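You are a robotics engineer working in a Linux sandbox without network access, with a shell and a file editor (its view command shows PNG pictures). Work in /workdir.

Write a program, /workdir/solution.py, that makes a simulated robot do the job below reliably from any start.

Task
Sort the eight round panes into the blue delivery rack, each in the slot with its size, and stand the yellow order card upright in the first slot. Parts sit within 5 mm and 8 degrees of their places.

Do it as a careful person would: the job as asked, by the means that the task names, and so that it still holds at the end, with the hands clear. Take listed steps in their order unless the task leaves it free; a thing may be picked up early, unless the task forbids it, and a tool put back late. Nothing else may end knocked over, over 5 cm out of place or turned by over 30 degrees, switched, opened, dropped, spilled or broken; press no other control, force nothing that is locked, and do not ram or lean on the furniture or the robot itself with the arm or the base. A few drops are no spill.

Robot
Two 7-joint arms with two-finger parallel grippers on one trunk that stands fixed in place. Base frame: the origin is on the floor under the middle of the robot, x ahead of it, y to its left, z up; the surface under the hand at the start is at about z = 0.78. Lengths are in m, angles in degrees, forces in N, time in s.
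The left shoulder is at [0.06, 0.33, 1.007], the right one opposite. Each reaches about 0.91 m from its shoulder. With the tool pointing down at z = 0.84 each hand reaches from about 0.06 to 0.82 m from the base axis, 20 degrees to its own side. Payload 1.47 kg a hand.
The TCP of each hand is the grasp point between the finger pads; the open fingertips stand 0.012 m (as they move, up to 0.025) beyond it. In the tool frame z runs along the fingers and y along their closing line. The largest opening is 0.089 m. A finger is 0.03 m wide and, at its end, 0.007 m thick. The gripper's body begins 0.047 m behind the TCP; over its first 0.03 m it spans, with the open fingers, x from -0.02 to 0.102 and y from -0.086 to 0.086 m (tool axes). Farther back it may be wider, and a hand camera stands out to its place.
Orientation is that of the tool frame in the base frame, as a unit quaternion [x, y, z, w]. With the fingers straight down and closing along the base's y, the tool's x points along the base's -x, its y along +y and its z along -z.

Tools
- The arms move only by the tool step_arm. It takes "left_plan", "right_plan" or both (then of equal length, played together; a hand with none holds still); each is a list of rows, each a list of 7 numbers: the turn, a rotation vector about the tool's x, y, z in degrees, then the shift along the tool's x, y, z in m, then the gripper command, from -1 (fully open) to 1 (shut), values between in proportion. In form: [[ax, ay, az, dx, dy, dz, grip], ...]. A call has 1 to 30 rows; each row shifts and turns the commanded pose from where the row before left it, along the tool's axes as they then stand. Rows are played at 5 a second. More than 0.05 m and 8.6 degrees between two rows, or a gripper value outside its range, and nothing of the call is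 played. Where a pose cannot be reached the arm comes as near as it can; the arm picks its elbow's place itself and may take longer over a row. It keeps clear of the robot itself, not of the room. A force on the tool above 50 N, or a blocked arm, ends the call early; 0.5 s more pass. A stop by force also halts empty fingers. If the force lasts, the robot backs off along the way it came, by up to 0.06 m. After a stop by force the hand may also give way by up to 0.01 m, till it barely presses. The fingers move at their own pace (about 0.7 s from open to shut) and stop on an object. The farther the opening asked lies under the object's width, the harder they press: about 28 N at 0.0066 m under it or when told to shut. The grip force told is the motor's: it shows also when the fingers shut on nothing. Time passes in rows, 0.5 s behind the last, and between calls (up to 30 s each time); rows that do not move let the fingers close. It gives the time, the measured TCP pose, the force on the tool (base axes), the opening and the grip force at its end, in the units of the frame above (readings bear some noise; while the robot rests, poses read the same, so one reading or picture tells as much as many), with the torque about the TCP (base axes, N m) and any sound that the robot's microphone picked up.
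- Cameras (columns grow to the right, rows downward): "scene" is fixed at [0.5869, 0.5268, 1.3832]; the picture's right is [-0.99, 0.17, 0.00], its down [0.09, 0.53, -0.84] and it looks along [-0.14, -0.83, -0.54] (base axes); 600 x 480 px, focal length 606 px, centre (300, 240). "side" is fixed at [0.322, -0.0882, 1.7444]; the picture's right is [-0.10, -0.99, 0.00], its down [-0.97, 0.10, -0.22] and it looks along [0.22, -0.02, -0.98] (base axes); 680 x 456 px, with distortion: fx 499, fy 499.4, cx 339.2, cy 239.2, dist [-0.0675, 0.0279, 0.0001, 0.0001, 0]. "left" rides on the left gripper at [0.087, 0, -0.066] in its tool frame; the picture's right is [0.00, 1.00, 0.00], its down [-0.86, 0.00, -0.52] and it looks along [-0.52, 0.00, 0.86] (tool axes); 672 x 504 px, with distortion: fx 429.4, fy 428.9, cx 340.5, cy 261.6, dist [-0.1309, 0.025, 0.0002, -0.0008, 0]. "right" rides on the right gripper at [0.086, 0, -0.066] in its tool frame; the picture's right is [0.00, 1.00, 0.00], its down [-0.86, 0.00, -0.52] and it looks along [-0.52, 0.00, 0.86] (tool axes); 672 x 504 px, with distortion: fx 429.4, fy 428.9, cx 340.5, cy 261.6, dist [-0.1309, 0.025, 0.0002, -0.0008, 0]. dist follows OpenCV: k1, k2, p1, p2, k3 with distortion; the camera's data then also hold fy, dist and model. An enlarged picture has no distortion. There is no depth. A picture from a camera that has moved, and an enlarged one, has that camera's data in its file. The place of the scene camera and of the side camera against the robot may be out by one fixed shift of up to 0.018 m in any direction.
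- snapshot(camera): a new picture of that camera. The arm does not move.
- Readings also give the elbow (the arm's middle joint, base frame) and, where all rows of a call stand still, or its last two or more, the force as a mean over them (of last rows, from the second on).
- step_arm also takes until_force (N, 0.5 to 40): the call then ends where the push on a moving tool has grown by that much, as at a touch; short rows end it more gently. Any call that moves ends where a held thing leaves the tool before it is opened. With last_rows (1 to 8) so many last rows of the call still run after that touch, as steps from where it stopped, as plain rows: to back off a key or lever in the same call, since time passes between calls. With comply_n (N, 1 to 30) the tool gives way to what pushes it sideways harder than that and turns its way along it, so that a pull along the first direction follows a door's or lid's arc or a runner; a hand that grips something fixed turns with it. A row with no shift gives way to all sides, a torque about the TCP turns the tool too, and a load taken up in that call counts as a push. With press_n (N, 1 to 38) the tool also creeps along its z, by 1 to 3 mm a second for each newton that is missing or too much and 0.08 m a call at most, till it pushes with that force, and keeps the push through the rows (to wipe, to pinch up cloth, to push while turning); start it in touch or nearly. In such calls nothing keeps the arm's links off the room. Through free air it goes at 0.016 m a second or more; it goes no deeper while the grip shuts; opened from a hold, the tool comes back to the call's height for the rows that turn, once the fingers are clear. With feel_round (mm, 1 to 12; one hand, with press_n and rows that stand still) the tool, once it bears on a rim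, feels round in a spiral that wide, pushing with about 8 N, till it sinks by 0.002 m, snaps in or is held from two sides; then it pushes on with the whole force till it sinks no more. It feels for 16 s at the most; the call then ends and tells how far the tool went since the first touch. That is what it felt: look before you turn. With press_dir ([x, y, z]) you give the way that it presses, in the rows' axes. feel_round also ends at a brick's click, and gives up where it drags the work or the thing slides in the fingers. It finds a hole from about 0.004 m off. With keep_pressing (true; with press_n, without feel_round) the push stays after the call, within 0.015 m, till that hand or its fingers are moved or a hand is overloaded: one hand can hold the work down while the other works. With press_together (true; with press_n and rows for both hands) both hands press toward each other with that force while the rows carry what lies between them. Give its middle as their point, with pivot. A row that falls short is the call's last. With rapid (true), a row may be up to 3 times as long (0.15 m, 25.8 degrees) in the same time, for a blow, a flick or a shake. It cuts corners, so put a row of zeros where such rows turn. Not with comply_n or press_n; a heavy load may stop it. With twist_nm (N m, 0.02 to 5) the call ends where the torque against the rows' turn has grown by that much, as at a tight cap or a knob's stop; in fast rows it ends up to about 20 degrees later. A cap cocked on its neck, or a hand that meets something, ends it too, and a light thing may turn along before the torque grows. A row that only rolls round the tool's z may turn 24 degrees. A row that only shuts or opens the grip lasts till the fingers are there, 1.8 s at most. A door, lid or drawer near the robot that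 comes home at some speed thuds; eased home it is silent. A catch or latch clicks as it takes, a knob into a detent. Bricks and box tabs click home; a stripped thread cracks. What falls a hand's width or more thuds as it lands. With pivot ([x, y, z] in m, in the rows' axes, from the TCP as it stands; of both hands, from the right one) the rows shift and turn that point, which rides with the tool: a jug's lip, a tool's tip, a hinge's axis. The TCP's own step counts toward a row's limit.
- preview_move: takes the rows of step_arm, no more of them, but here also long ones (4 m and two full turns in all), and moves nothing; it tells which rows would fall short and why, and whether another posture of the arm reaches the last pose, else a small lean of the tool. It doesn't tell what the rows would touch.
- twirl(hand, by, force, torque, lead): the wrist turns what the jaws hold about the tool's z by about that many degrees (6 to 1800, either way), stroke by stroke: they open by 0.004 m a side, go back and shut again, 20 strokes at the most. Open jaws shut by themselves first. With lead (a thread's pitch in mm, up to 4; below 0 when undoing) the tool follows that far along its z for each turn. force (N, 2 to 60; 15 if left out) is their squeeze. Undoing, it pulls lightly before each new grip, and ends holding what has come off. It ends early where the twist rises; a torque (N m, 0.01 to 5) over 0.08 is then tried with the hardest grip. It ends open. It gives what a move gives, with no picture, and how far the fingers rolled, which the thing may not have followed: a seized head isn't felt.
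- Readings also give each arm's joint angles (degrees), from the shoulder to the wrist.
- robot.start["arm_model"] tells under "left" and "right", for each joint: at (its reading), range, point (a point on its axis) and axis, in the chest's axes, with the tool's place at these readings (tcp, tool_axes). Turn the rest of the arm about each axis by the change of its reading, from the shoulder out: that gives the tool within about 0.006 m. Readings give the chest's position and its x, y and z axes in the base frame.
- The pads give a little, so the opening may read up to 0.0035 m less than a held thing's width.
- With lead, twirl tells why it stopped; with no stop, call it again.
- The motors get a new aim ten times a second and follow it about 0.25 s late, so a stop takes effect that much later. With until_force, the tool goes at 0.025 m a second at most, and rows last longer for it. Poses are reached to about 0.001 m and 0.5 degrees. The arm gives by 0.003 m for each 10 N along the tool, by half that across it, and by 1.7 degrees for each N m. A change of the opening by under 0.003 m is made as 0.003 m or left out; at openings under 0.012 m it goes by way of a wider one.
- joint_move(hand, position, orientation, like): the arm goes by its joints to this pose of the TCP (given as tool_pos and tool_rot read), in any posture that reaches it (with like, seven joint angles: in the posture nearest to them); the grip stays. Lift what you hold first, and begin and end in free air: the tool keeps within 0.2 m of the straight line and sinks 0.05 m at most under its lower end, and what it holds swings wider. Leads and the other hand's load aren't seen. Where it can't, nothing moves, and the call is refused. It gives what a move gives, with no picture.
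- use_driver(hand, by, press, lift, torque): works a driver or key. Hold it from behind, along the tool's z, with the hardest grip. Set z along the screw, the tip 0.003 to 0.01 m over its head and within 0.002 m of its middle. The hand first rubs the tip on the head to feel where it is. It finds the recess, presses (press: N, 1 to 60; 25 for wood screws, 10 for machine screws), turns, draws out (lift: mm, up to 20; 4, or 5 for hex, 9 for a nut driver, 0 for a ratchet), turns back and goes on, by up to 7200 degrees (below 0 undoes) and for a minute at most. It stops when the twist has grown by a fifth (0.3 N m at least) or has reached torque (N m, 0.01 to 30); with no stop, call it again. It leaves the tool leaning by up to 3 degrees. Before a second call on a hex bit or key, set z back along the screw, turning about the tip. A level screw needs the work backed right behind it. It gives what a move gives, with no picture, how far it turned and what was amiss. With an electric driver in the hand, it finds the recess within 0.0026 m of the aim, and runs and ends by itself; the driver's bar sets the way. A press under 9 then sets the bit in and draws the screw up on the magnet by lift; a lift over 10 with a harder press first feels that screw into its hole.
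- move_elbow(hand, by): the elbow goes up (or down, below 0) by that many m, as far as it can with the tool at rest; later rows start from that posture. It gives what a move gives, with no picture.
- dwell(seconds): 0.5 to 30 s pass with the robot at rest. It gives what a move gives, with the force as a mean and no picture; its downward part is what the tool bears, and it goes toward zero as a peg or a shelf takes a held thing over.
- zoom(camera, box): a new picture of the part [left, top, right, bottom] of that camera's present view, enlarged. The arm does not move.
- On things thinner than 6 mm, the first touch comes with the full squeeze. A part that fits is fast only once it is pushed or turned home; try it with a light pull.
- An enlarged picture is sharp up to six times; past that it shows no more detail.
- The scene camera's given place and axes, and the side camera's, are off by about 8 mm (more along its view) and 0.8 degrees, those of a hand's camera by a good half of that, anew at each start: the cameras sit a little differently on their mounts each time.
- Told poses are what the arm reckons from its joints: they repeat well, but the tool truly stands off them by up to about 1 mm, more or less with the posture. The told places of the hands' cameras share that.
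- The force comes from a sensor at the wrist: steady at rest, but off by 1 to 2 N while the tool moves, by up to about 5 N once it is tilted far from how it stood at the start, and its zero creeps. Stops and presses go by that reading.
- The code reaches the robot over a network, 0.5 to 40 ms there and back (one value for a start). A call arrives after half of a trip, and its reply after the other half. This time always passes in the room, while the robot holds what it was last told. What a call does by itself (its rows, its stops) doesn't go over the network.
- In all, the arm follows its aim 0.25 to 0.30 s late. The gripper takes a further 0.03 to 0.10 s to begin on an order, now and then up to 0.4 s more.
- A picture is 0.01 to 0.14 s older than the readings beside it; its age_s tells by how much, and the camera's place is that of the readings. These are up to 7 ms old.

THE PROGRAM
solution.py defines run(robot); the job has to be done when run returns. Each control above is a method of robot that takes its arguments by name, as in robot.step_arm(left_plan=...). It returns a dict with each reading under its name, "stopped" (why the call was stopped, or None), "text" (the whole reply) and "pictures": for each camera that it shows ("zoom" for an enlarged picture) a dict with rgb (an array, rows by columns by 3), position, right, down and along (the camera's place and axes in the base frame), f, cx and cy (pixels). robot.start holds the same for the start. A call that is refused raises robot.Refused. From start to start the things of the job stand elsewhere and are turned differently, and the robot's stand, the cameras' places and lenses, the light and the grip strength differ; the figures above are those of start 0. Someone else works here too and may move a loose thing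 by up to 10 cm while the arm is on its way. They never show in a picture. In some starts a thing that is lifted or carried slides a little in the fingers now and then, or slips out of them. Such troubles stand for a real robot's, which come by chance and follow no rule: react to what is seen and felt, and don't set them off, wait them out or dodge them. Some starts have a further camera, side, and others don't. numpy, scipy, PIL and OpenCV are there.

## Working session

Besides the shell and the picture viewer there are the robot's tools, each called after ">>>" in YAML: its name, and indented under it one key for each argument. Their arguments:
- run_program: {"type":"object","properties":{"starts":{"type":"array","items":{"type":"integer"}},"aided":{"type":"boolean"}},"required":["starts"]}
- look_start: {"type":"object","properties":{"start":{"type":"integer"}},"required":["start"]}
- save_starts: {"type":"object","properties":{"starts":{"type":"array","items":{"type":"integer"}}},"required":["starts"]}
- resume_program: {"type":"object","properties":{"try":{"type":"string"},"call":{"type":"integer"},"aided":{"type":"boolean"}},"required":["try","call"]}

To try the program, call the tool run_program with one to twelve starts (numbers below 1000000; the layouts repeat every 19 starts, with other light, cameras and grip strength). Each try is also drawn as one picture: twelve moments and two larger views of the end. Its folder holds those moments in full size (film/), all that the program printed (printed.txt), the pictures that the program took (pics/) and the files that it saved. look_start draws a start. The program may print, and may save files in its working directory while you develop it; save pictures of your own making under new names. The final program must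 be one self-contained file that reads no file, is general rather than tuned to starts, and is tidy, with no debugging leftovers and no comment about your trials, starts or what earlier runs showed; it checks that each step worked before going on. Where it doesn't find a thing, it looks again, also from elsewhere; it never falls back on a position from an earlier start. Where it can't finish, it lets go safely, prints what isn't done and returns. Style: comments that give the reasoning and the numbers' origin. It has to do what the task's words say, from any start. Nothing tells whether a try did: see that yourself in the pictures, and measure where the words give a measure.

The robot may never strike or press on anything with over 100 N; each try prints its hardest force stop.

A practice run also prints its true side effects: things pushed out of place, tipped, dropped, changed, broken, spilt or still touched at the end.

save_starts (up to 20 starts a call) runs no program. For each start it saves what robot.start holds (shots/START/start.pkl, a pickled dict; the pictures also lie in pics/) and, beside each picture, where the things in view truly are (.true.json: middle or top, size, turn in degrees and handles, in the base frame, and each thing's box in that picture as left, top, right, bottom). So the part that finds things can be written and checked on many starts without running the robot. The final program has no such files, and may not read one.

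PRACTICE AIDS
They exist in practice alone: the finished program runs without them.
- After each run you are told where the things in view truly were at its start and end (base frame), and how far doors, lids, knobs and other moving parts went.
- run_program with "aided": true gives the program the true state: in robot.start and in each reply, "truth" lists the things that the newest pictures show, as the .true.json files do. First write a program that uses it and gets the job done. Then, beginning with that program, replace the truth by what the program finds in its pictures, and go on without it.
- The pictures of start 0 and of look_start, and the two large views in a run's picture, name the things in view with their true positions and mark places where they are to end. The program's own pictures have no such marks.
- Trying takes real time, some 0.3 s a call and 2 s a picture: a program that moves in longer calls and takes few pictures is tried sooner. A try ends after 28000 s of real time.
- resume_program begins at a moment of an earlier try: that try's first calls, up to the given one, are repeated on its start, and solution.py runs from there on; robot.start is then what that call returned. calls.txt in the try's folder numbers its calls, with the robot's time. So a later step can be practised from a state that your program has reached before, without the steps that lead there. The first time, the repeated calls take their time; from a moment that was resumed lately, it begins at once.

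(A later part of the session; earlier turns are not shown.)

```bash
cd /workdir; ls -la . src dev runs | head -100; cat mk.sh; cat src/a_model.py
```

```text
.:
total 96
drwxr-xr-x 10 agent agent  4096 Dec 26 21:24 .
drwxr-xr-x 22 root  root   4096 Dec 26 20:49 ..
drwxr-xr-x  2 agent agent  4096 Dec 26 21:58 __pycache__
drwxr-xr-x  2 agent agent  4096 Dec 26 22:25 dev
-rwxr-xr-x  1 agent agent   172 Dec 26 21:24 mk.sh
drwxr-xr-x  2 agent agent  4096 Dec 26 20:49 pics
drwxr-xr-x 25 agent agent  4096 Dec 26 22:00 runs
drwxr-xr-x 21 agent agent  4096 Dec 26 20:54 shots
-rw-r--r--  1 agent agent 46666 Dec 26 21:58 solution.py
drwxr-xr-x  2 agent agent  4096 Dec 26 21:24 src
drwxr-xr-x  3 agent agent  4096 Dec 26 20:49 start0
-rw-r--r--  1 agent agent   682 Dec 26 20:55 summ.py
drwxr-xr-x  2 agent agent  4096 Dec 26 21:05 v

dev:
total 92
drwxr-xr-x  2 agent agent 4096 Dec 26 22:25 .
drwxr-xr-x 10 agent agent 4096 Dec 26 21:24 ..
-rw-r--r--  1 agent agent 2239 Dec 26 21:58 aided.py
-rw-r--r--  1 agent agent 2142 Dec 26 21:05 ba.py
-rw-r--r--  1 agent agent 1853 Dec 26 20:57 base.py
-rw-r--r--  1 agent agent 1129 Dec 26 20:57 e1.py
-rw-r--r--  1 agent agent 1898 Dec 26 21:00 e2.py
-rw-r--r--  1 agent agent 2818 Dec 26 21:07 e3.py
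-rw-r--r--  1 agent agent 1778 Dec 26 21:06 geo0.py
-rw-r--r--  1 agent agent 2697 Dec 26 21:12 geo1.py
-rw-r--r--  1 agent agent 2145 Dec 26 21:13 geo2.py
-rw-r--r--  1 agent agent  386 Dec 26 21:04 kin.py
-rw-r--r--  1 agent agent 1325 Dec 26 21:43 logger.py
-rw-r--r--  1 agent agent 2947 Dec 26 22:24 replay.py
-rw-r--r--  1 agent agent 1086 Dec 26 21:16 t1.py
-rw-r--r--  1 agent agent 1154 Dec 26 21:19 t2.py
-rw-r--r--  1 agent agent  513 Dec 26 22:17 t3.py
-rw-r--r--  1 agent agent 1116 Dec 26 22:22 t4.py
-rw-r--r--  1 agent agent  929 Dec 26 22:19 t5.py
-rw-r--r--  1 agent agent 1661 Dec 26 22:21 t6.py
-rw-r--r--  1 agent agent  893 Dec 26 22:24 t7.py
-rw-r--r--  1 agent agent 1006 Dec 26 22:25 t8.py
-rw-r--r--  1 agent agent  456 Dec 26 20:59 truth.py

runs:
total 100
drwxr-xr-x 25 agent agent 4096 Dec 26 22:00 .
drwxr-xr-x 10 agent agent 4096 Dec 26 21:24 ..
drwxr-xr-x  4 agent agent 4096 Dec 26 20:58 002_start0
drwxr-xr-x  4 agent agent 4096 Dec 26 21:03 003_start0
drwxr-xr-x  4 agent agent 4096 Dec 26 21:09 004_start0
drwxr-xr-x  4 agent agent 4096 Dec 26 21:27 005_start0
drwxr-xr-x  4 agent agent 4096 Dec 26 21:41 006_start0
drwxr-xr-x  4 agent agent 4096 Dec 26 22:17 007_start1
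drwxr-xr-x  4 agent agent 4096 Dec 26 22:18 007_start2
drwxr-xr-x  4 agent agent 4096 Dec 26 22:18 007_start3
drwxr-xr-x  4 agent agent 4096 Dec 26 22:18 007_start6
drwxr-xr-x  4 agent agent 4096 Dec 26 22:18 007_start7
drwxr-xr-x  4 agent agent 4096 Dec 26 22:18 007_start8
drwxr-xr-x  4 agent agent 4096 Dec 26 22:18 008_start10
drwxr-xr-x  4 agent agent 4096 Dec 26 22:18 008_start11
drwxr-xr-x  4 agent agent 4096 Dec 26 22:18 008_start12
drwxr-xr-x  4 agent agent 4096 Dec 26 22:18 008_start13
drwxr-xr-x  4 agent agent 4096 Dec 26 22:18 008_start15
drwxr-xr-x  4 agent agent 4096 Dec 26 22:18 008_start16
drwxr-xr-x  4 agent agent 4096 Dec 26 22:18 008_start17
drwxr-xr-x  4 agent agent 4096 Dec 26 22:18 008_start4
drwxr-xr-x  4 agent agent 4096 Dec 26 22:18 008_start5
drwxr-xr-x  4 agent agent 4096 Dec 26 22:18 008_start6
drwxr-xr-x  4 agent agent 4096 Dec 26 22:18 008_start7
drwxr-xr-x  4 agent agent 4096 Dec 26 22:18 008_start9

src:
total 60
drwxr-xr-x  2 agent agent  4096 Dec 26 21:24 .
drwxr-xr-x 10 agent agent  4096 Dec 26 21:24 ..
-rw-r--r--  1 agent agent  6732 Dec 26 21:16 a_model.py
-rw-r--r--  1 agent agent 15018 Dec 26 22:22 b_vision.py
-rw-r--r--  1 agent agent  8588 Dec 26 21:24 c_arm.py
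-rw-r--r--  1 agent agent  6297 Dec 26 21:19 d_plan.py
-rw-r--r--  1 agent agent  6573 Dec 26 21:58 e_job.py
#!/bin/bash
cd /workdir
cat src/a_model.py src/b_vision.py src/c_arm.py src/d_plan.py src/e_job.py "$@" > solution.py
python -m py_compile solution.py && wc -l solution.py
"""Sort the eight round panes and the order card from the brown stand into the blue rack."""
import itertools

import cv2
import numpy as np
from scipy.optimize import least_squares, linear_sum_assignment
from scipy.spatial import ConvexHull
from scipy.spatial.transform import Rotation

# ---------------------------------------------------------------------------------------------
# Shapes (m), measured in close pictures from the hand cameras.
#
# Stand and rack are the same comb of ten ribs; the rack has a label strip beside it as well.
# A comb's frame: origin on the table under the middle slot, x along the slots (toward the
# labels), y along the row from the card's slot (number 0) to the 145 slot (number 8), z up.
# ---------------------------------------------------------------------------------------------
TABLE = 0.78                     # from the task; the fit of each comb refines it
PITCH = 0.031
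SLOT_Y = (np.arange(9) - 4) * PITCH
SLOT_HALF = np.array([0.0013] + [0.0029] * 8)
RIB_X, RIB_TOP, COMB_Y = 0.052, 0.059, 0.143
CHAMFER_Y, CHAMFER_Z = 0.0035, 0.005
PLATE_X, PLATE_TOP = 0.064, 0.012
LABEL_X, LABEL_TOP = 0.0915, 0.037
STOP_X, STOP_TOP = 0.037, 0.053  # the end stops of the card's slot
VEE_TIP = 0.014                  # a pane rests in a V with 30 degree flanks, which centres it
UP = np.array([0.0, 0.0, 1.0])


def turn_z(angle):
    c, s = np.cos(angle), np.sin(angle)
    return np.array([[c, -s, 0], [s, c, 0], [0, 0, 1.0]])


def wrap(angle):
    return (angle + np.pi) % (2 * np.pi) - np.pi


def unit(v):
    return v / np.linalg.norm(v, axis=-1, keepdims=True)


def corners(xs, ys, zs):
    return np.array(list(itertools.product(xs, ys, zs)), float)


def solid(points):
    """The convex hull of the points, as rows (normal, offset) that are negative inside."""
    return np.unique(ConvexHull(points).equations.round(7), axis=0)


def placed(body, origin, axes):
    normals = body[:, :3] @ axes.T
    return np.column_stack([normals, body[:, 3] - normals @ origin])


def hidden(points, eye, bodies):
    """Which of the points have one of the solids between them and the eye."""
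    blocked = np.zeros(len(points), bool)
    for body in bodies:
        height = points @ body[:, :3].T + body[:, 3] + 2e-5  # a point on a face is outside
        climb = (eye - points) @ body[:, :3].T
        crossing = -height / np.where(climb == 0, 1e-12, climb)
        blocked |= np.where(climb < 0, crossing, 0).max(1) < np.where(climb >= 0, crossing, 1).min(1)
    return blocked


class Part:
    """A pane or the card. Its frame is that of a comb, with the origin in its own middle."""

    def __init__(self, slot):
        self.slot = slot  # where it belongs in the rack, by the labels CARD, 75, 85, ... 145
        self.is_card = slot == 0
        if self.is_card:
            self.name, self.thick, self.seat = "the order card", 0.002, 0.062
            self.half_width, self.half_height = 0.036, 0.028
            self.outline = corners((-0.036, 0.036), [0], (-0.028, 0.028))[[0, 1, 3, 2]]
        else:
            radius = 0.0325 + 0.005 * slot
            self.name, self.thick = f"the {2000 * radius:.0f} mm pane", 0.005
            self.half_width = self.half_height = radius
            self.seat = VEE_TIP + radius / np.cos(np.radians(30))
            a = np.linspace(0, 2 * np.pi, 24, endpoint=False)
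            self.outline = radius * np.column_stack([np.cos(a), 0 * a, np.sin(a)])
        self.body = self.slab(0)
        self.shadow = self.slab(0.003)  # with room for its play in a slot

    def slab(self, grow):
        side = np.array([0, self.thick / 2 + grow, 0])
        outline = self.outline * (1 + grow / self.half_height)
        return solid(np.vstack([outline + side, outline - side]))


PARTS = [Part(slot) for slot in range(9)]


class Comb:
    """The stand or the rack: its shape, its pose (x, y, z, yaw) and what stands in its slots."""

    def __init__(self, name):
        self.name, self.is_rack = name, name == "rack"
        self.pose, self.holds = None, [None] * 9
        self.x_range = (-PLATE_X, LABEL_X if self.is_rack else PLATE_X)

        def block(y0, y1, z0, z1):
            return [(y0, z0), (y1, z0), (y1, z1), (y0, z1)]

        # Every piece is a profile in (y, z) drawn out along x.
        prisms = [(block(-COMB_Y, COMB_Y, 0, PLATE_TOP), *self.x_range)]
        shoulder = RIB_TOP - CHAMFER_Z
        for a, b in zip([-COMB_Y, *(SLOT_Y + SLOT_HALF)], [*(SLOT_Y - SLOT_HALF), COMB_Y]):
            prisms.append(([(a, PLATE_TOP), (b, PLATE_TOP), (b, shoulder), (b - CHAMFER_Y, RIB_TOP),
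                            (a + CHAMFER_Y, RIB_TOP), (a, shoulder)], -RIB_X, RIB_X))
        if self.is_rack:
            prisms.append((block(-COMB_Y, COMB_Y, PLATE_TOP, LABEL_TOP), RIB_X + 0.001, LABEL_X))
        self.bodies, middles, spans = [], [], []
        for profile, x0, x1 in prisms:
            near, far = (np.array([[x, y, z] for y, z in profile]) for x in (x0, x1))
            self.bodies.append(solid(np.vstack([near, far])))
            for a, b in [*zip(near, far), *zip(near, np.roll(near, 1, 0)), *zip(far, np.roll(far, 1, 0))]:
                n = int(np.ceil(np.linalg.norm(b - a) / 0.011))
                middles += [a + (b - a) * (k + 0.5) / n for k in range(n)]
                spans += [(b - a) / n] * n
        self.middles, self.spans = np.array(middles), np.array(spans)  # its edges, in short pieces
        # The slots' floors are too dark to show an edge, so they only serve to hide others.
        self.bodies.append(solid(corners((-0.05, 0.05), (-0.14, 0.14), (0.001, 0.035))))
        self.hull = solid(np.vstack([corners((-RIB_X, RIB_X), (-COMB_Y, COMB_Y), (0, RIB_TOP)),
                                     corners(self.x_range, (-COMB_Y, COMB_Y), (0, PLATE_TOP)),
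                                     corners(self.x_range[1:], (-COMB_Y, COMB_Y),
                                             [LABEL_TOP if self.is_rack else 0])]))

    def to_base(self, points, pose=None):
        pose = self.pose if pose is None else pose
        return np.asarray(points) @ turn_z(pose[3]).T + pose[:3]

    def seat(self, slot, part, pose=None):
        """Where the part's middle is when it stands in that slot."""
        return self.to_base([0, SLOT_Y[slot], part.seat], pose)

    def contents(self, pose=None, shape="shadow", but=None):
        pose = self.pose if pose is None else pose
        return [placed(getattr(part, shape), self.seat(slot, part, pose), turn_z(pose[3]))
                for slot, part in enumerate(self.holds) if part and part is not but]

    def outer(self, pose=None):
        pose = self.pose if pose is None else pose
        return placed(self.hull, pose[:3], turn_z(pose[3]))
```

```bash
cd /workdir; cat src/b_vision.py
```

```text
# ---------------------------------------------------------------------------------------------
# Seeing
# ---------------------------------------------------------------------------------------------
def told_pose(picture):
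    """Place and axes of the camera as the robot tells them, freed of rounding."""
    u, _, vt = np.linalg.svd(np.column_stack([picture[k] for k in ("right", "down", "along")]))
    return np.array(picture["position"], float), u @ vt


def corrected(pose, error):
    """A camera's pose after the error of its mount (shift, rotation vector; in its own axes)."""
    return pose[0] + pose[1] @ error[:3], pose[1] @ Rotation.from_rotvec(error[3:]).as_matrix()


def sample(image, uv):
    """The image's values at pixel places of any shape."""
    flat = uv.reshape(-1, 2).astype(np.float32)
    rows = np.resize(flat, (len(flat) // 1024 + 1, 1024, 2))  # remap takes only short rows
    values = cv2.remap(image, rows, None, cv2.INTER_LINEAR, borderMode=cv2.BORDER_REPLICATE)
    return values.reshape(-1, *image.shape[2:])[:len(flat)].reshape(*uv.shape[:-1], *image.shape[2:])


class View:
    """A picture with its camera, and the solids (fingers, held part) that stand in its way."""

    def __init__(self, picture, error=np.zeros(6), blinds=()):
        self.rgb, self.blinds = np.ascontiguousarray(picture["rgb"]), list(blinds)
        self.told = told_pose(picture)
        self.eye, self.axes = corrected(self.told, error)
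        self.focal = np.array([picture["f"], picture.get("fy", picture["f"])])
        self.centre = np.array([picture["cx"], picture["cy"]]) - 0.5  # pixel middles at whole numbers
        self.dist = np.array(picture.get("dist", np.zeros(5)), float)
        self.size = np.array(self.rgb.shape[1::-1])
        # The root lifts the dark wood's edges to about the strength of the bright ones.
        self.tone = cv2.GaussianBlur(np.sqrt(self.rgb.astype(np.float32) / 255), (0, 0), 0.6)
        # Colour is judged against the median of the picture, which is the grey table: that takes
        # out the camera's cast and the brightness of the room.
        logs = np.log(cv2.GaussianBlur(self.rgb.astype(np.float32), (0, 0), 1.2) + 6)
        red, green, blue = np.moveaxis(logs, -1, 0)
        self.light, self.warm, self.green = (
            a - np.float32(np.median(a[::4, ::4])) for a in (green, red - blue, green - (red + blue) / 2))

    def project(self, points):
        q = (np.asarray(points) - self.eye) @ self.axes
        # The lens model holds only near the picture; what is far outside stays outside.
        x, y = np.moveaxis(np.clip(q[..., :2] / np.maximum(q[..., 2:], 1e-3), -1.3, 1.3), -1, 0)
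        k1, k2, p1, p2, k3 = self.dist
        r = x * x + y * y
        s = 1 + r * (k1 + r * (k2 + r * k3))
        return self.centre + self.focal * np.stack([x * s + 2 * p1 * x * y + p2 * (r + 2 * x * x),
                                                    y * s + p1 * (r + 2 * y * y) + 2 * p2 * x * y], -1)

    def rays(self, uv):
        """Directions through the pixels, in the camera's axes."""
        matrix = np.array([[self.focal[0], 0, self.centre[0]], [0, self.focal[1], self.centre[1]], [0, 0, 1]])
        flat = cv2.undistortPointsIter(np.asarray(uv, float).reshape(-1, 1, 2), matrix, self.dist,
                                       None, None, (cv2.TERM_CRITERIA_COUNT, 20, 0))
        return np.column_stack([flat[:, 0], np.ones(len(flat))])

    def shows(self, points, bodies=()):
        uv = self.project(points)
        seen = ((uv > 3) & (uv < self.size - 4)).all(1)
        seen[seen] = ~hidden(points[seen], self.eye, [*self.blinds, *bodies])
        return seen

    def colour(self, name):
        """How surely each pixel has the colour of the named thing, from 0 to 1."""
        def above(image, low, high):
            return np.clip((image - low) / (high - low), 0, 1)

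        if name == "rack":
            return above(-self.warm, 0.2, 0.45) * above(self.light, -1.4, -0.8)
        yellow = above(self.warm, 0.4, 0.6) * above(self.green, 0.12, 0.2)
        if name == "card":
            return yellow
        return above(self.warm, 0, 0.25) * above(-self.light, 0, 0.2)

    def edge_profiles(self, middles, spans, reach):
        """For short pieces of edge: their pixel places and normals, and the strength of the
        picture's gradient along each normal, in half pixels out to `reach` pixels either way."""
        uv = self.project(middles)
        along = self.project(middles + spans / 2) - self.project(middles - spans / 2)
        normal = unit(along + 1e-9)[:, ::-1] * [1, -1]
        steps = np.arange(-2 * reach - 1, 2 * reach + 2) / 2
        places = (uv[:, None, None] + normal[:, None, None] * steps[:, None, None]
                  + along[:, None, None] * np.linspace(-0.36, 0.36, 4)[:, None])
        profile = sample(self.tone, places).mean(2)
        return uv, normal, np.linalg.norm(profile[:, 2:] - profile[:, :-2], axis=-1)


def mount_error(views):
    """The error of a hand camera's mount, from features that several of its pictures share:
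    with the right error, the two rays to each feature meet. None if the pictures don't tell."""
    sift, features, pairs = cv2.SIFT_create(1500, contrastThreshold=0.01), [], []
    for view in views:
        points, codes = sift.detectAndCompute(cv2.cvtColor(view.rgb, cv2.COLOR_RGB2GRAY), None)
        if len(points) > 20:
            # OpenCV's SIFT tells its places a quarter pixel too far right and down.
            features.append((view.told, view.rays(np.array([p.pt for p in points]) - 0.25), codes))
    for (pose_a, rays_a, codes_a), (pose_b, rays_b, codes_b) in itertools.combinations(features, 2):
        good = [m for m, second in cv2.BFMatcher().knnMatch(codes_a, codes_b, k=2)
                if m.distance < 0.72 * second.distance][::2]
        if len(good) > 10 and np.linalg.norm(pose_a[0] - pose_b[0]) > 0.04:
            pairs.append((pose_a, rays_a[[m.queryIdx for m in good]], pose_b, rays_b[[m.trainIdx for m in good]]))

    def misses(error):
        out = []
        for pose_a, rays_a, pose_b, rays_b in pairs:
            (eye_a, axes_a), (eye_b, axes_b) = corrected(pose_a, error), corrected(pose_b, error)
            a, b, base = rays_a @ axes_a.T, rays_b @ axes_b.T, eye_b - eye_a
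            scale = np.sqrt((np.cross(base, a) ** 2 + np.cross(base, b) ** 2).sum(1))
            out.append(views[0].focal[0] * (np.cross(a, b) @ base) / scale)
        return np.concatenate(out)

    if len(pairs) < 6:
        return None
    error = np.zeros(6)
    for pixels in (5, 1, 0.4):
        error = least_squares(misses, error, loss="cauchy", f_scale=pixels, x_scale=[1e-3] * 3 + [3e-3] * 3).x
    # The task gives about 5 mm and half a degree; five times that is a false fit.
    sound = (abs(misses(error)) < 1).sum() > 300 and abs(error[:3]).max() < 0.025 and abs(error[3:]).max() < 0.045
    return error if sound else None


def guess_comb(comb, views):
    """The comb's rough pose, up to a half turn: where its colour fills its outline, and ends
    there, on a map drawn at the height of the ribs."""
    cell = 0.003
    xs, ys = np.arange(0.1, 0.95, cell), np.arange(-0.7, 0.7, cell)  # all that the arms can reach
    places = corners(xs, ys, [TABLE + RIB_TOP])
    depth = RIB_TOP - (LABEL_TOP if comb.is_rack else 0.004)
    votes, counts = np.zeros((2, len(places)))
    for view in views:
        seen = view.shows(places) & (unit(view.eye - places)[:, 2] > 0.5)  # not at a grazing angle
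        # A flank shows the colour too, beside the outline; under the comb it shows at both heights.
        colour = view.colour(comb.name)
        votes += seen * np.minimum(*(sample(colour, view.project(p)) for p in (places, places - depth * UP)))
        counts += seen
    # What few pictures show counts less: it may be the floor, far under the map.
    chart = (votes / (counts + 0.2 * len(views))).reshape(len(xs), len(ys)).astype(np.float32)
    offsets = corners(*[np.arange(-64, 65) * cell] * 2, [0]).reshape(129, 129, 3)
    scores = []
    for yaw in np.radians(np.arange(0, 180, 2)):
        local = abs(offsets @ turn_z(yaw))
        beyond = np.maximum(local[..., 0] - RIB_X, local[..., 1] - COMB_Y)
        stripes = 1 - 3 * np.cos(2 * np.pi * local[..., 1] / PITCH)  # colour on the ribs, none between
        stencil = np.where(beyond < 0, stripes, -1.0 * (beyond < 0.03)).astype(np.float32)
        _, score, _, (j, i) = cv2.minMaxLoc(cv2.filter2D(chart, -1, stencil, borderType=cv2.BORDER_CONSTANT))
        scores.append((score, xs[i], ys[j], TABLE, yaw))
    return np.array(max(scores)[1:])


def fit_comb(comb, pose, views, others=(), shift=0.004, turn=1.5, free_height=False):
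    """Lay the comb's edges on those of the pictures, searching `shift` m and `turn` degrees round
    the pose. Gives the pose and the share of the visible edges that were found in place."""
    free = [0, 1, 3, 2] if free_height else [0, 1, 3]

    def measure(pose, metres):
        # Glass bends the rays, so edges behind a pane count as hidden.
        bodies = [*others, *comb.contents(pose), *(placed(b, pose[:3], turn_z(pose[3])) for b in comb.bodies)]
        middles, spans = comb.to_base(comb.middles, pose), comb.spans @ turn_z(pose[3]).T
        reach = int(np.ceil(max(metres * v.focal[0] / (v.eye[2] - pose[2] - RIB_TOP) for v in views))) + 2
        slopes, strengths = [np.zeros((0, 4))], [np.zeros((0, 4 * reach + 1))]
        for view in views:
            seen = view.shows(middles, bodies)
            if seen.any():
                uv, normal, strength = view.edge_profiles(middles[seen], spans[seen], reach)
                slopes.append(np.column_stack([  # pixels across the edge for each unit of the pose
                    ((view.project(comb.to_base(comb.middles[seen], pose + 1e-5 * step)) - uv) * normal).sum(1) / 1e-5
                    for step in np.eye(4)]))
                strengths.append(strength)
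        strength = np.vstack(strengths)
        peak = np.zeros(strength.shape, bool)
        peak[:, 1:-1] = (strength[:, 1:-1] > strength[:, :-2]) & (strength[:, 1:-1] >= strength[:, 2:])
        # Grain and wood figure give gradients of about 0.01, true edges several times that.
        return np.vstack(slopes), strength, peak * strength ** 2 / (strength ** 2 + 0.02 ** 2), 2 * reach

    pose = np.array(pose, float)
    while shift > 0.0015:  # a grid search, made finer each round
        slope, _, weight, middle = measure(pose, shift + np.radians(turn) * 0.1)
        if len(slope) < 30:
            return pose, 0.0
        grid = corners(*[np.linspace(-1, 1, 13)] * 3) * [shift, shift, np.radians(turn)]
        blur = max(1.5, np.median(np.hypot(slope[:, 0], slope[:, 1])) * shift / 6)
        spread = cv2.GaussianBlur(weight.astype(np.float32), (6 * int(blur) + 7, 1), blur)
        index = np.clip(np.rint(2 * grid @ slope[:, [0, 1, 3]].T).astype(int) + middle, 0, 2 * middle)
        pose[[0, 1, 3]] += grid[spread[np.arange(len(slope)), index].sum(1).argmax()]
        shift, turn = shift / 3, turn / 3
    for pixels in (1.2, 0.8, 0.5):  # then least squares on the nearest peaks
        slope, strength, weight, middle = measure(pose, 0.001)
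        if len(slope) < 30:
            return pose, 0.0
        rows, across = np.arange(len(slope)), (np.arange(2 * middle + 1) - middle) / 2
        k = np.clip((weight / (1 + (across / 1.5) ** 2)).argmax(1), 1, 2 * middle - 1)
        before, at, after = (strength[rows, k + d] for d in (-1, 0, 1))
        offset = across[k] + np.clip((after - before) / (4 * (2 * at - before - after) + 1e-9), -0.25, 0.25)
        step = np.zeros(len(free))
        for _ in range(6):
            root = np.sqrt(weight[rows, k]) / (1 + ((offset - slope[:, free] @ step) / pixels) ** 2)
            step = np.linalg.lstsq(slope[:, free] * root[:, None], offset * root, rcond=None)[0]
        pose[free] += step
    return pose, float(np.mean(weight[rows, k] * (abs(offset) < 0.75)))


def mean_at(views, image_of, points, bodies=()):
    """The mean of a map of the pictures at those of the points that show; nan if none does."""
    values = np.concatenate([sample(image_of(v), v.project(points))[v.shows(points, bodies)] for v in views])
    return values.mean() if len(values) > 3 else np.nan


def colour_fit(comb, pose, views, others=()):
    """The least share of the comb's colour on any rib, less the most beyond either end. Edges
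    alone would fit as well one slot further on."""
    def share(y):
        points = comb.to_base(corners(np.linspace(-0.04, 0.04, 9), (y - 0.002, y + 0.002), [RIB_TOP]), pose)
        return mean_at(views, lambda v: v.colour(comb.name), points, others)

    ribs = [share(y) for y in np.linspace(-4.35, 4.35, 10) * PITCH]
    beyond = [share(y) for y in (-5.5 * PITCH, 5.5 * PITCH)]
    return ribs, beyond


def facing(comb, pose, views):
    """How clearly the comb points this way round: the rack by the print on its label strip,
    the stand by the yellow card in its first slot."""
    if comb.is_rack:
        xs = np.linspace(0.064, 0.086, 12)
        paper = comb.to_base(corners(xs, SLOT_Y[:-1] + PITCH / 2, [LABEL_TOP]), pose)
        digits = comb.to_base(corners(xs, np.add.outer(SLOT_Y[1:], [-0.002, 0.002]).ravel(), [LABEL_TOP]), pose)
        ribs = [placed(solid(corners((-RIB_X, RIB_X), (-COMB_Y, COMB_Y), (0, RIB_TOP))), pose[:3], turn_z(pose[3]))]
        value = mean_at(views, lambda v: v.light, paper, ribs) - mean_at(views, lambda v: v.light, digits, ribs)
    else:
        card = corners(np.linspace(-0.03, 0.03, 7), SLOT_Y[:1], np.linspace(0.065, 0.088, 5))
        value = mean_at(views, lambda v: v.colour("card"), comb.to_base(card, pose))
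    return np.nan_to_num(value)


def rim_scores(comb, views):
    """For each pane slot and each size: how clearly the pictures show such a rim there."""
    scores = np.zeros((8, 8))
    leans = np.radians([-1.2, -0.6, 0, 0.6, 1.2])  # 0.8 mm of play over the slot's depth
    for slot, part in itertools.product(range(1, 9), PARTS[1:]):
        a = np.linspace(-0.5, np.pi + 0.5, 50)
        rim = part.half_width * np.column_stack([np.cos(a), 0 * a, np.sin(a)])
        spans = np.gradient(rim, axis=0) @ turn_z(comb.pose[3]).T
        high = rim[:, 2] + part.seat > RIB_TOP + 0.003
        totals = []
        for lean in leans:
            found = []
            for view, face in itertools.product(views, (-0.0025, 0.0025)):
                local = rim + [0, SLOT_Y[slot] + face, part.seat]
                local[:, 1] += lean * (local[:, 2] - 0.04)
                points = comb.to_base(local)
                seen = high & view.shows(points)
                if seen.any():
                    strength = view.edge_profiles(points[seen], spans[seen], 1)[2].max(1)
                    found.append(strength ** 2 / (strength ** 2 + 0.08 ** 2))
            totals.append(np.concatenate(found).mean() if found else 0)
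        scores[slot - 1, part.slot - 1] = max(totals)
    return scores
```

```bash
cd /workdir; cat src/c_arm.py
```

```text
# ---------------------------------------------------------------------------------------------
# Moving
#
# A tool pose is six numbers: x, y, z of the TCP, then yaw (where the tool's x points), lean
# (about the closing line, so within a held pane's plane) and tip. With lean and tip at zero the
# fingers point straight down. Yaw is not wrapped, so that it tells how far the wrist is wound.
# ---------------------------------------------------------------------------------------------
FINGERS_DOWN = np.diag([1.0, -1.0, -1.0])
FULL_GAP = 0.089
WORK_GAP = 0.019       # 7 mm to each side of a pane, and the fingers still clear its neighbours
FINGERTIP = 0.025      # beyond the TCP, with the fingers nearly shut
WRIST_BACK, WRIST_SIDE = 0.247, 0.076  # from the TCP to the wrist's middle, by the arm's model
MAX_STRETCH = 0.640    # shoulder to wrist; the straight arm has 0.649
MAX_WIND = np.radians(160)             # the last joint ends at 175 degrees
# What the hand fills, in the tool's axes: the jaws at the working gap, and the body with the
# camera on one side and a box on the other.
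JAW_POINTS = np.vstack([corners((-0.016, 0.016), (-y, y), [z]) for y, z in
                        ((0.0165, FINGERTIP), (0.0215, 0.008), (0.0255, -0.02))])
KNUCKLE_POINTS = np.vstack([corners((-0.016, 0.016), (-y, y), [z]) for y, z in
                            ((0.024, -0.018), (0.038, -0.033), (0.06, -0.047))])
BODY_POINTS = corners((-0.07, 0.115), (-0.086, 0.086), (-0.047, -0.25))


class Trouble(Exception):
    """A step did not go as it should."""


def tool_axes(pose):
    return Rotation.from_euler("ZYX", np.asarray(pose)[..., 3:] * [1, -1, 1]).as_matrix() @ FINGERS_DOWN


def between(waypoints, step, turn):
    """Poses along the straight legs through the waypoints, at most `step` m and `turn` degrees
    apart; the first waypoint is left out."""
    poses = []
    for a, b in zip(waypoints[:-1], waypoints[1:]):
        n = int(max(np.linalg.norm((b - a)[:3]) / step, np.degrees(np.linalg.norm((b - a)[3:])) / turn)) + 1
        poses += [a + (b - a) * (k + 1) / n for k in range(n)]
    return np.array(poses)


def raised(pose, height):
    return pose + np.array([0, 0, height, 0, 0, 0])


class Hand:
    def __init__(self, robot, name):
        self.robot, self.name, self.side = robot, name, 1 if name == "left" else -1
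        start = robot.start
        self.shoulder = np.add(start["chest position"], start["arm_model"][name]["point"][0])
        self.grip, self.error, self.mounts, self.held = -1.0, None, [], None
        self.take_in(start)

    def take_in(self, reply):
        self.reply = reply
        self.gap = reply[f"{self.name}_finger_gap"]
        self.told = (np.array(reply[f"{self.name}_tool_pos"]),
                     Rotation.from_quat(reply[f"{self.name}_tool_rot"]).as_matrix())
        self.set_pose(*self.told)

    def set_pose(self, position, axes):
        yaw, lean, tip = Rotation.from_matrix(axes @ FINGERS_DOWN).as_euler("ZYX") * [1, -1, 1]
        wound = self.heading(position) + self.side * np.radians(self.reply[f"{self.name}_joint angles"][6])
        self.pose = np.array([*position, wound + wrap(yaw - wound), lean, tip])

    def heading(self, position):
        return np.arctan2(position[1] - self.shoulder[1], position[0] - self.shoulder[0])

    def unwound(self, position, yaw):
        """The same yaw, counted so that the wrist is wound least."""
        return self.heading(position) + wrap(yaw - self.heading(position))

    def strain(self, poses):
        """How far the arm is stretched and the wrist wound at each pose, with the elbow up."""
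        poses = np.atleast_2d(poses)
        axes = tool_axes(poses)
        flange = poses[:, :3] - WRIST_BACK * axes[:, :, 2]
        outward = flange - self.shoulder - 0.2 * UP  # from about where the elbow is
        x, y = (outward * axes[:, :, 0]).sum(1), (outward * axes[:, :, 1]).sum(1)
        wrist = flange - WRIST_SIDE * unit(x[:, None] * axes[:, :, 0] + y[:, None] * axes[:, :, 1])
        rough = poses[:, 3] - self.heading(poses.T)
        return np.linalg.norm(wrist - self.shoulder, axis=1), abs(rough + wrap(np.arctan2(y, x) - rough))

    def reaches(self, poses):
        stretch, wind = self.strain(poses)
        return bool((stretch < MAX_STRETCH).all() and (wind < MAX_WIND).all())

    def within_reach(self, pose, spare=0.0):
        """The pose, drawn toward the shoulder as far as needed to reach it."""
        nearer = pose + np.outer(np.arange(0, 0.5, 0.002), [*unit(self.shoulder[:2] - pose[:2]), 0, 0, 0, 0])
        return nearer[np.argmax(self.strain(nearer)[0] < MAX_STRETCH - spare)]

    def rows(self, poses):
        poses = np.vstack([self.pose, poses])
        axes = tool_axes(poses)
        turns = Rotation.from_matrix(axes[:-1].transpose(0, 2, 1) @ axes[1:]).as_rotvec(degrees=True)
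        shifts = np.einsum("nij,ni->nj", axes[:-1], np.diff(poses[:, :3], axis=0))
        return np.column_stack([turns, shifts, np.full(len(turns), self.grip)]).tolist()

    def play(self, rows, **options):
        for k in range(0, len(rows), 30):
            self.take_in(self.robot.step_arm(**{f"{self.name}_plan": rows[k:k + 30]}, **options))
            if self.reply["stopped"]:
                break
        return self.reply["stopped"]

    def go(self, *waypoints):
        """Through free air. A still row at each waypoint keeps the arm from cutting the corner."""
        legs, last = [], self.pose
        for waypoint in waypoints:
            if abs(waypoint - last).max() > 1e-4:
                straight = between([last, waypoint], 0.025 if self.held else 0.035, 7)
                legs += [[self.within_reach(pose) for pose in straight], [waypoint]]
                last = waypoint
        if not legs:
            return
        stopped = self.play(self.rows(np.vstack(legs)))
        if stopped:
            raise Trouble(f"the {self.name} hand was stopped on its way: {stopped}")
        if np.linalg.norm((self.pose - last)[:3]) > 0.006 or abs(self.pose - last)[3:].max() > 0.04:
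            raise Trouble(f"the {self.name} hand fell short of its pose")

    def feel_to(self, pose, force):
        """Slowly to the pose; true if a touch of that many N ended the move."""
        return bool(self.play(self.rows(between([self.pose, pose], 0.005, 4)), until_force=force))

    def set_gap(self, gap):
        self.grip = 1 - 2 * gap / FULL_GAP
        self.play([[0, 0, 0, 0, 0, 0, self.grip]])

    def force(self):
        """The mean force on the resting tool."""
        self.take_in(self.robot.dwell(seconds=0.8))
        return np.array(self.reply[f"{self.name}_mean force"])

    def raise_elbow(self):
        """Into the posture with shoulder, elbow and wrist in one upright plane. From there the
        arm can stretch fully in any direction ahead without a joint coming to its end."""
        heading = self.heading(self.pose)
        like = [-self.side * np.degrees(heading), 0, 0, 90, 0, 90, self.side * np.degrees(self.pose[3] - heading)]
        self.take_in(self.robot.joint_move(
            hand=self.name, position=self.pose[:3].tolist(), like=[float(a) for a in like],
            orientation=Rotation.from_matrix(tool_axes(self.pose)).as_quat().tolist()))

    def look(self):
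        picture = self.robot.snapshot(camera=self.name)["pictures"][self.name]
        eye, axes = told_pose(picture)
        # The camera's told pose is steadier than the tool's, so the tool's is taken from it, by
        # way of the mean of their offsets.
        self.mounts.append(np.column_stack([self.told[1].T @ axes, self.told[1].T @ (eye - self.told[0])]))
        mount = np.mean(self.mounts, axis=0)
        tool = axes @ Rotation.from_matrix(mount[:, :3]).as_matrix().T
        self.set_pose(eye - tool @ mount[:, 3], tool)
        blinds = [placed(solid(points * [1.2, 1.1, 1] + [0, 0, 0.002]), self.pose[:3], tool)
                  for points in (JAW_POINTS, KNUCKLE_POINTS)]
        if self.held:
            blinds.append(placed(self.held.body(0.003), self.pose[:3], tool))
        return View(picture, np.zeros(6) if self.error is None else self.error, blinds)

    def viewpoint(self, target, distance, yaw, lean, tip=0.0):
        """The pose that has the camera look at the target from that distance. Angles are in
        degrees; a lean of 31 looks straight down."""
        pose = np.array([*target, *np.radians([yaw, lean, tip])])
        pose[:3] -= tool_axes(pose) @ (np.array([0.087, 0, -0.066]) + distance * np.array([-0.52, 0, 0.86]))
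        return self.within_reach(pose, 0.015)
```

```bash
cd /workdir; cat src/d_plan.py
```

```text
# ---------------------------------------------------------------------------------------------
# Planning
# ---------------------------------------------------------------------------------------------
LEANS = np.radians([0, 10, -10, 20, -20, 30, -30, 38, -38])
OVER_RIBS = 0.02     # a lifted part's lower edge over the ribs
OVER_ALL = RIB_TOP + 0.112 + 0.025  # and over the table when carried: the tallest pane and 25 mm


class Grasp:
    """How a part sits in the fingers: pinched by its faces, the tool leaning in its plane."""

    def __init__(self, part, lean):
        self.part, self.lean = part, lean
        # The fingertips reach 32 mm over the edge, or less where a corner of theirs would come
        # within 5 mm of the ribs.
        edge = part.half_height / np.cos(lean) if part.is_card else part.half_height
        tips = max(edge - 0.032, (RIB_TOP + 0.005 + 0.015 * abs(np.sin(lean)) - part.seat) / np.cos(lean))
        self.middle = np.array([0, 0, tips + FINGERTIP])  # of the part, in the tool's axes

    def axes(self):
        """The part's axes in the tool's."""
        return tool_axes([0, 0, 0, 0, self.lean, 0]).T

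    def outline(self):
        return self.part.outline @ self.axes().T + self.middle

    def body(self, grow=0.0):
        return placed(self.part.slab(grow), self.middle, self.axes())

    def pose(self, hand, comb, slot, side, lean):
        """The tool's pose with the part standing in the slot; side 1 has the tool turned round."""
        seat = comb.seat(slot, self.part)
        pose = np.array([*seat, hand.unwound(seat, comb.pose[3] + side * np.pi), lean, 0])
        pose[:3] -= tool_axes(pose) @ self.middle
        return pose


class Room:
    """What a hand and its load must keep clear of."""

    def __init__(self, combs, but):
        self.bodies = [b for comb in combs for b in [comb.outer(), *comb.contents(shape="body", but=but)]]
        self.points = np.vstack(
            [comb.to_base(corners((-RIB_X, RIB_X), np.linspace(-COMB_Y, COMB_Y, 12), [RIB_TOP])) for comb in combs]
            + [comb.to_base(part.outline + [0, SLOT_Y[slot], part.seat]) for comb in combs
               for slot, part in enumerate(comb.holds) if part and part is not but])
        # The leaflet stands behind the combs, 0.265 m high and leaning back by about 30 degrees.
        # Take it as near as it can be: with its foot at their farthest corner.
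        foot = max(comb.to_base(corners(comb.x_range, (-COMB_Y, COMB_Y), [0]))[:, 0].max() for comb in combs)
        self.bodies.append(solid(np.vstack([corners((foot, 2), (-1, 1), [TABLE]),
                                            corners((foot + 0.15, 2), (-1, 1), [TABLE + 0.27])])))
        self.hand = [(JAW_POINTS, solid(JAW_POINTS), 0.001), (KNUCKLE_POINTS, solid(KNUCKLE_POINTS), 0.001),
                     (BODY_POINTS, solid(BODY_POINTS), 0.006)]

    def free(self, poses, grasp=None):
        axes = tool_axes(poses)
        shapes = self.hand + ([(grasp.outline(), grasp.body(), 0.014)] if grasp else [])
        in_tool = np.einsum("nij,nki->nkj", axes, self.points - poses[:, None, :3])
        for points, body, margin in shapes:
            in_base = np.einsum("nij,kj->nki", axes, points) + poses[:, None, :3]
            for p, b in [(in_tool, body), *((in_base, b) for b in self.bodies)]:
                if (p @ b[:, :3].T + b[:, 3]).max(-1).min() < margin:
                    return False
        return True


def way_out(hand, room, comb, slot, grasp, side, lean):
    """The way from a slot to free air as (cost, [lifted, ..., over everything]), or None; the
    way in is the same backward. Straight up is best. Where the arm can't reach that high so far
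    out, the part first goes sideways in its own plane, past its neighbours, then inward."""
    part = grasp.part
    seated = grasp.pose(hand, comb, slot, side, lean)
    bottom = part.seat - part.half_height
    lifted = raised(seated, RIB_TOP + OVER_RIBS - bottom)
    if not hand.reaches([seated, lifted]) or not room.free(between([lifted, seated], 0.015, 5)):
        return None
    rise, along = OVER_ALL - RIB_TOP - OVER_RIBS, turn_z(comb.pose[3])[:2, 0]
    options = corners(np.arange(-4, 5) * 0.04, (1, 0.67, 0.33, 0), np.arange(5) * 0.04)
    bends, ends = np.tile(lifted, (2, len(options), 1))
    bends[:, :2] += options[:, :1] * along
    bends[:, 2] += options[:, 1] * rise
    ends[:, :2] = bends[:, :2] + options[:, 2:] * unit(hand.shoulder[:2] - bends[:, :2])
    ends[:, 2] += rise
    stretch, wind = np.max([hand.strain(p) for p in (bends, ends, np.tile(lifted, (len(options), 1)))], axis=0)
    # In metres of detour. A nearly straight arm follows its aim less well, a lean loads the pads
    # with a twist, and a camera that leans below the fingers sees the comb badly.
    costs = (abs(options[:, 0]) + options[:, 2] + 0.03 * (1 - options[:, 1])
             + 6 * np.maximum(0, stretch - 0.62) + 0.2 * abs(lean) + 0.15 * max(0, -lean))
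    for k in np.argsort(costs, kind="stable"):
        if stretch[k] < MAX_STRETCH and wind[k] < MAX_WIND:
            if room.free(between([lifted, bends[k], ends[k]], 0.015, 5), grasp):
                return costs[k], [lifted, bends[k], ends[k]]
    return None


def plan_carry(hands, room, part, source, target):
    """The best way for one hand to take the part from one (comb, slot) to another, as (cost,
    hand, grasp, side at the source, way there, side at the target, way there); None if none."""
    plans = []
    for hand, lean in itertools.product(hands, LEANS):
        grasp = Grasp(part, lean)
        outs = [way_out(hand, room, *source, grasp, side, lean) for side in (0, 1)]
        ins = [way_out(hand, room, *target, grasp, side, lean) for side in (0, 1)] if any(outs) else []
        for (side_out, out), (side_in, into) in itertools.product(enumerate(outs), enumerate(ins)):
            if out and into and hand.reaches(between([out[1][-1], into[1][-1]], 0.03, 10)):
                # The same side at both ends keeps the writing facing the front of the row.
                turned = (side_out != side_in) * (1.0 if part.is_card else 0.15)
                plans.append((out[0] + into[0] + turned, hand, grasp, side_out, out[1], side_in, into[1]))
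    return min(plans, key=lambda plan: plan[0], default=None)
```

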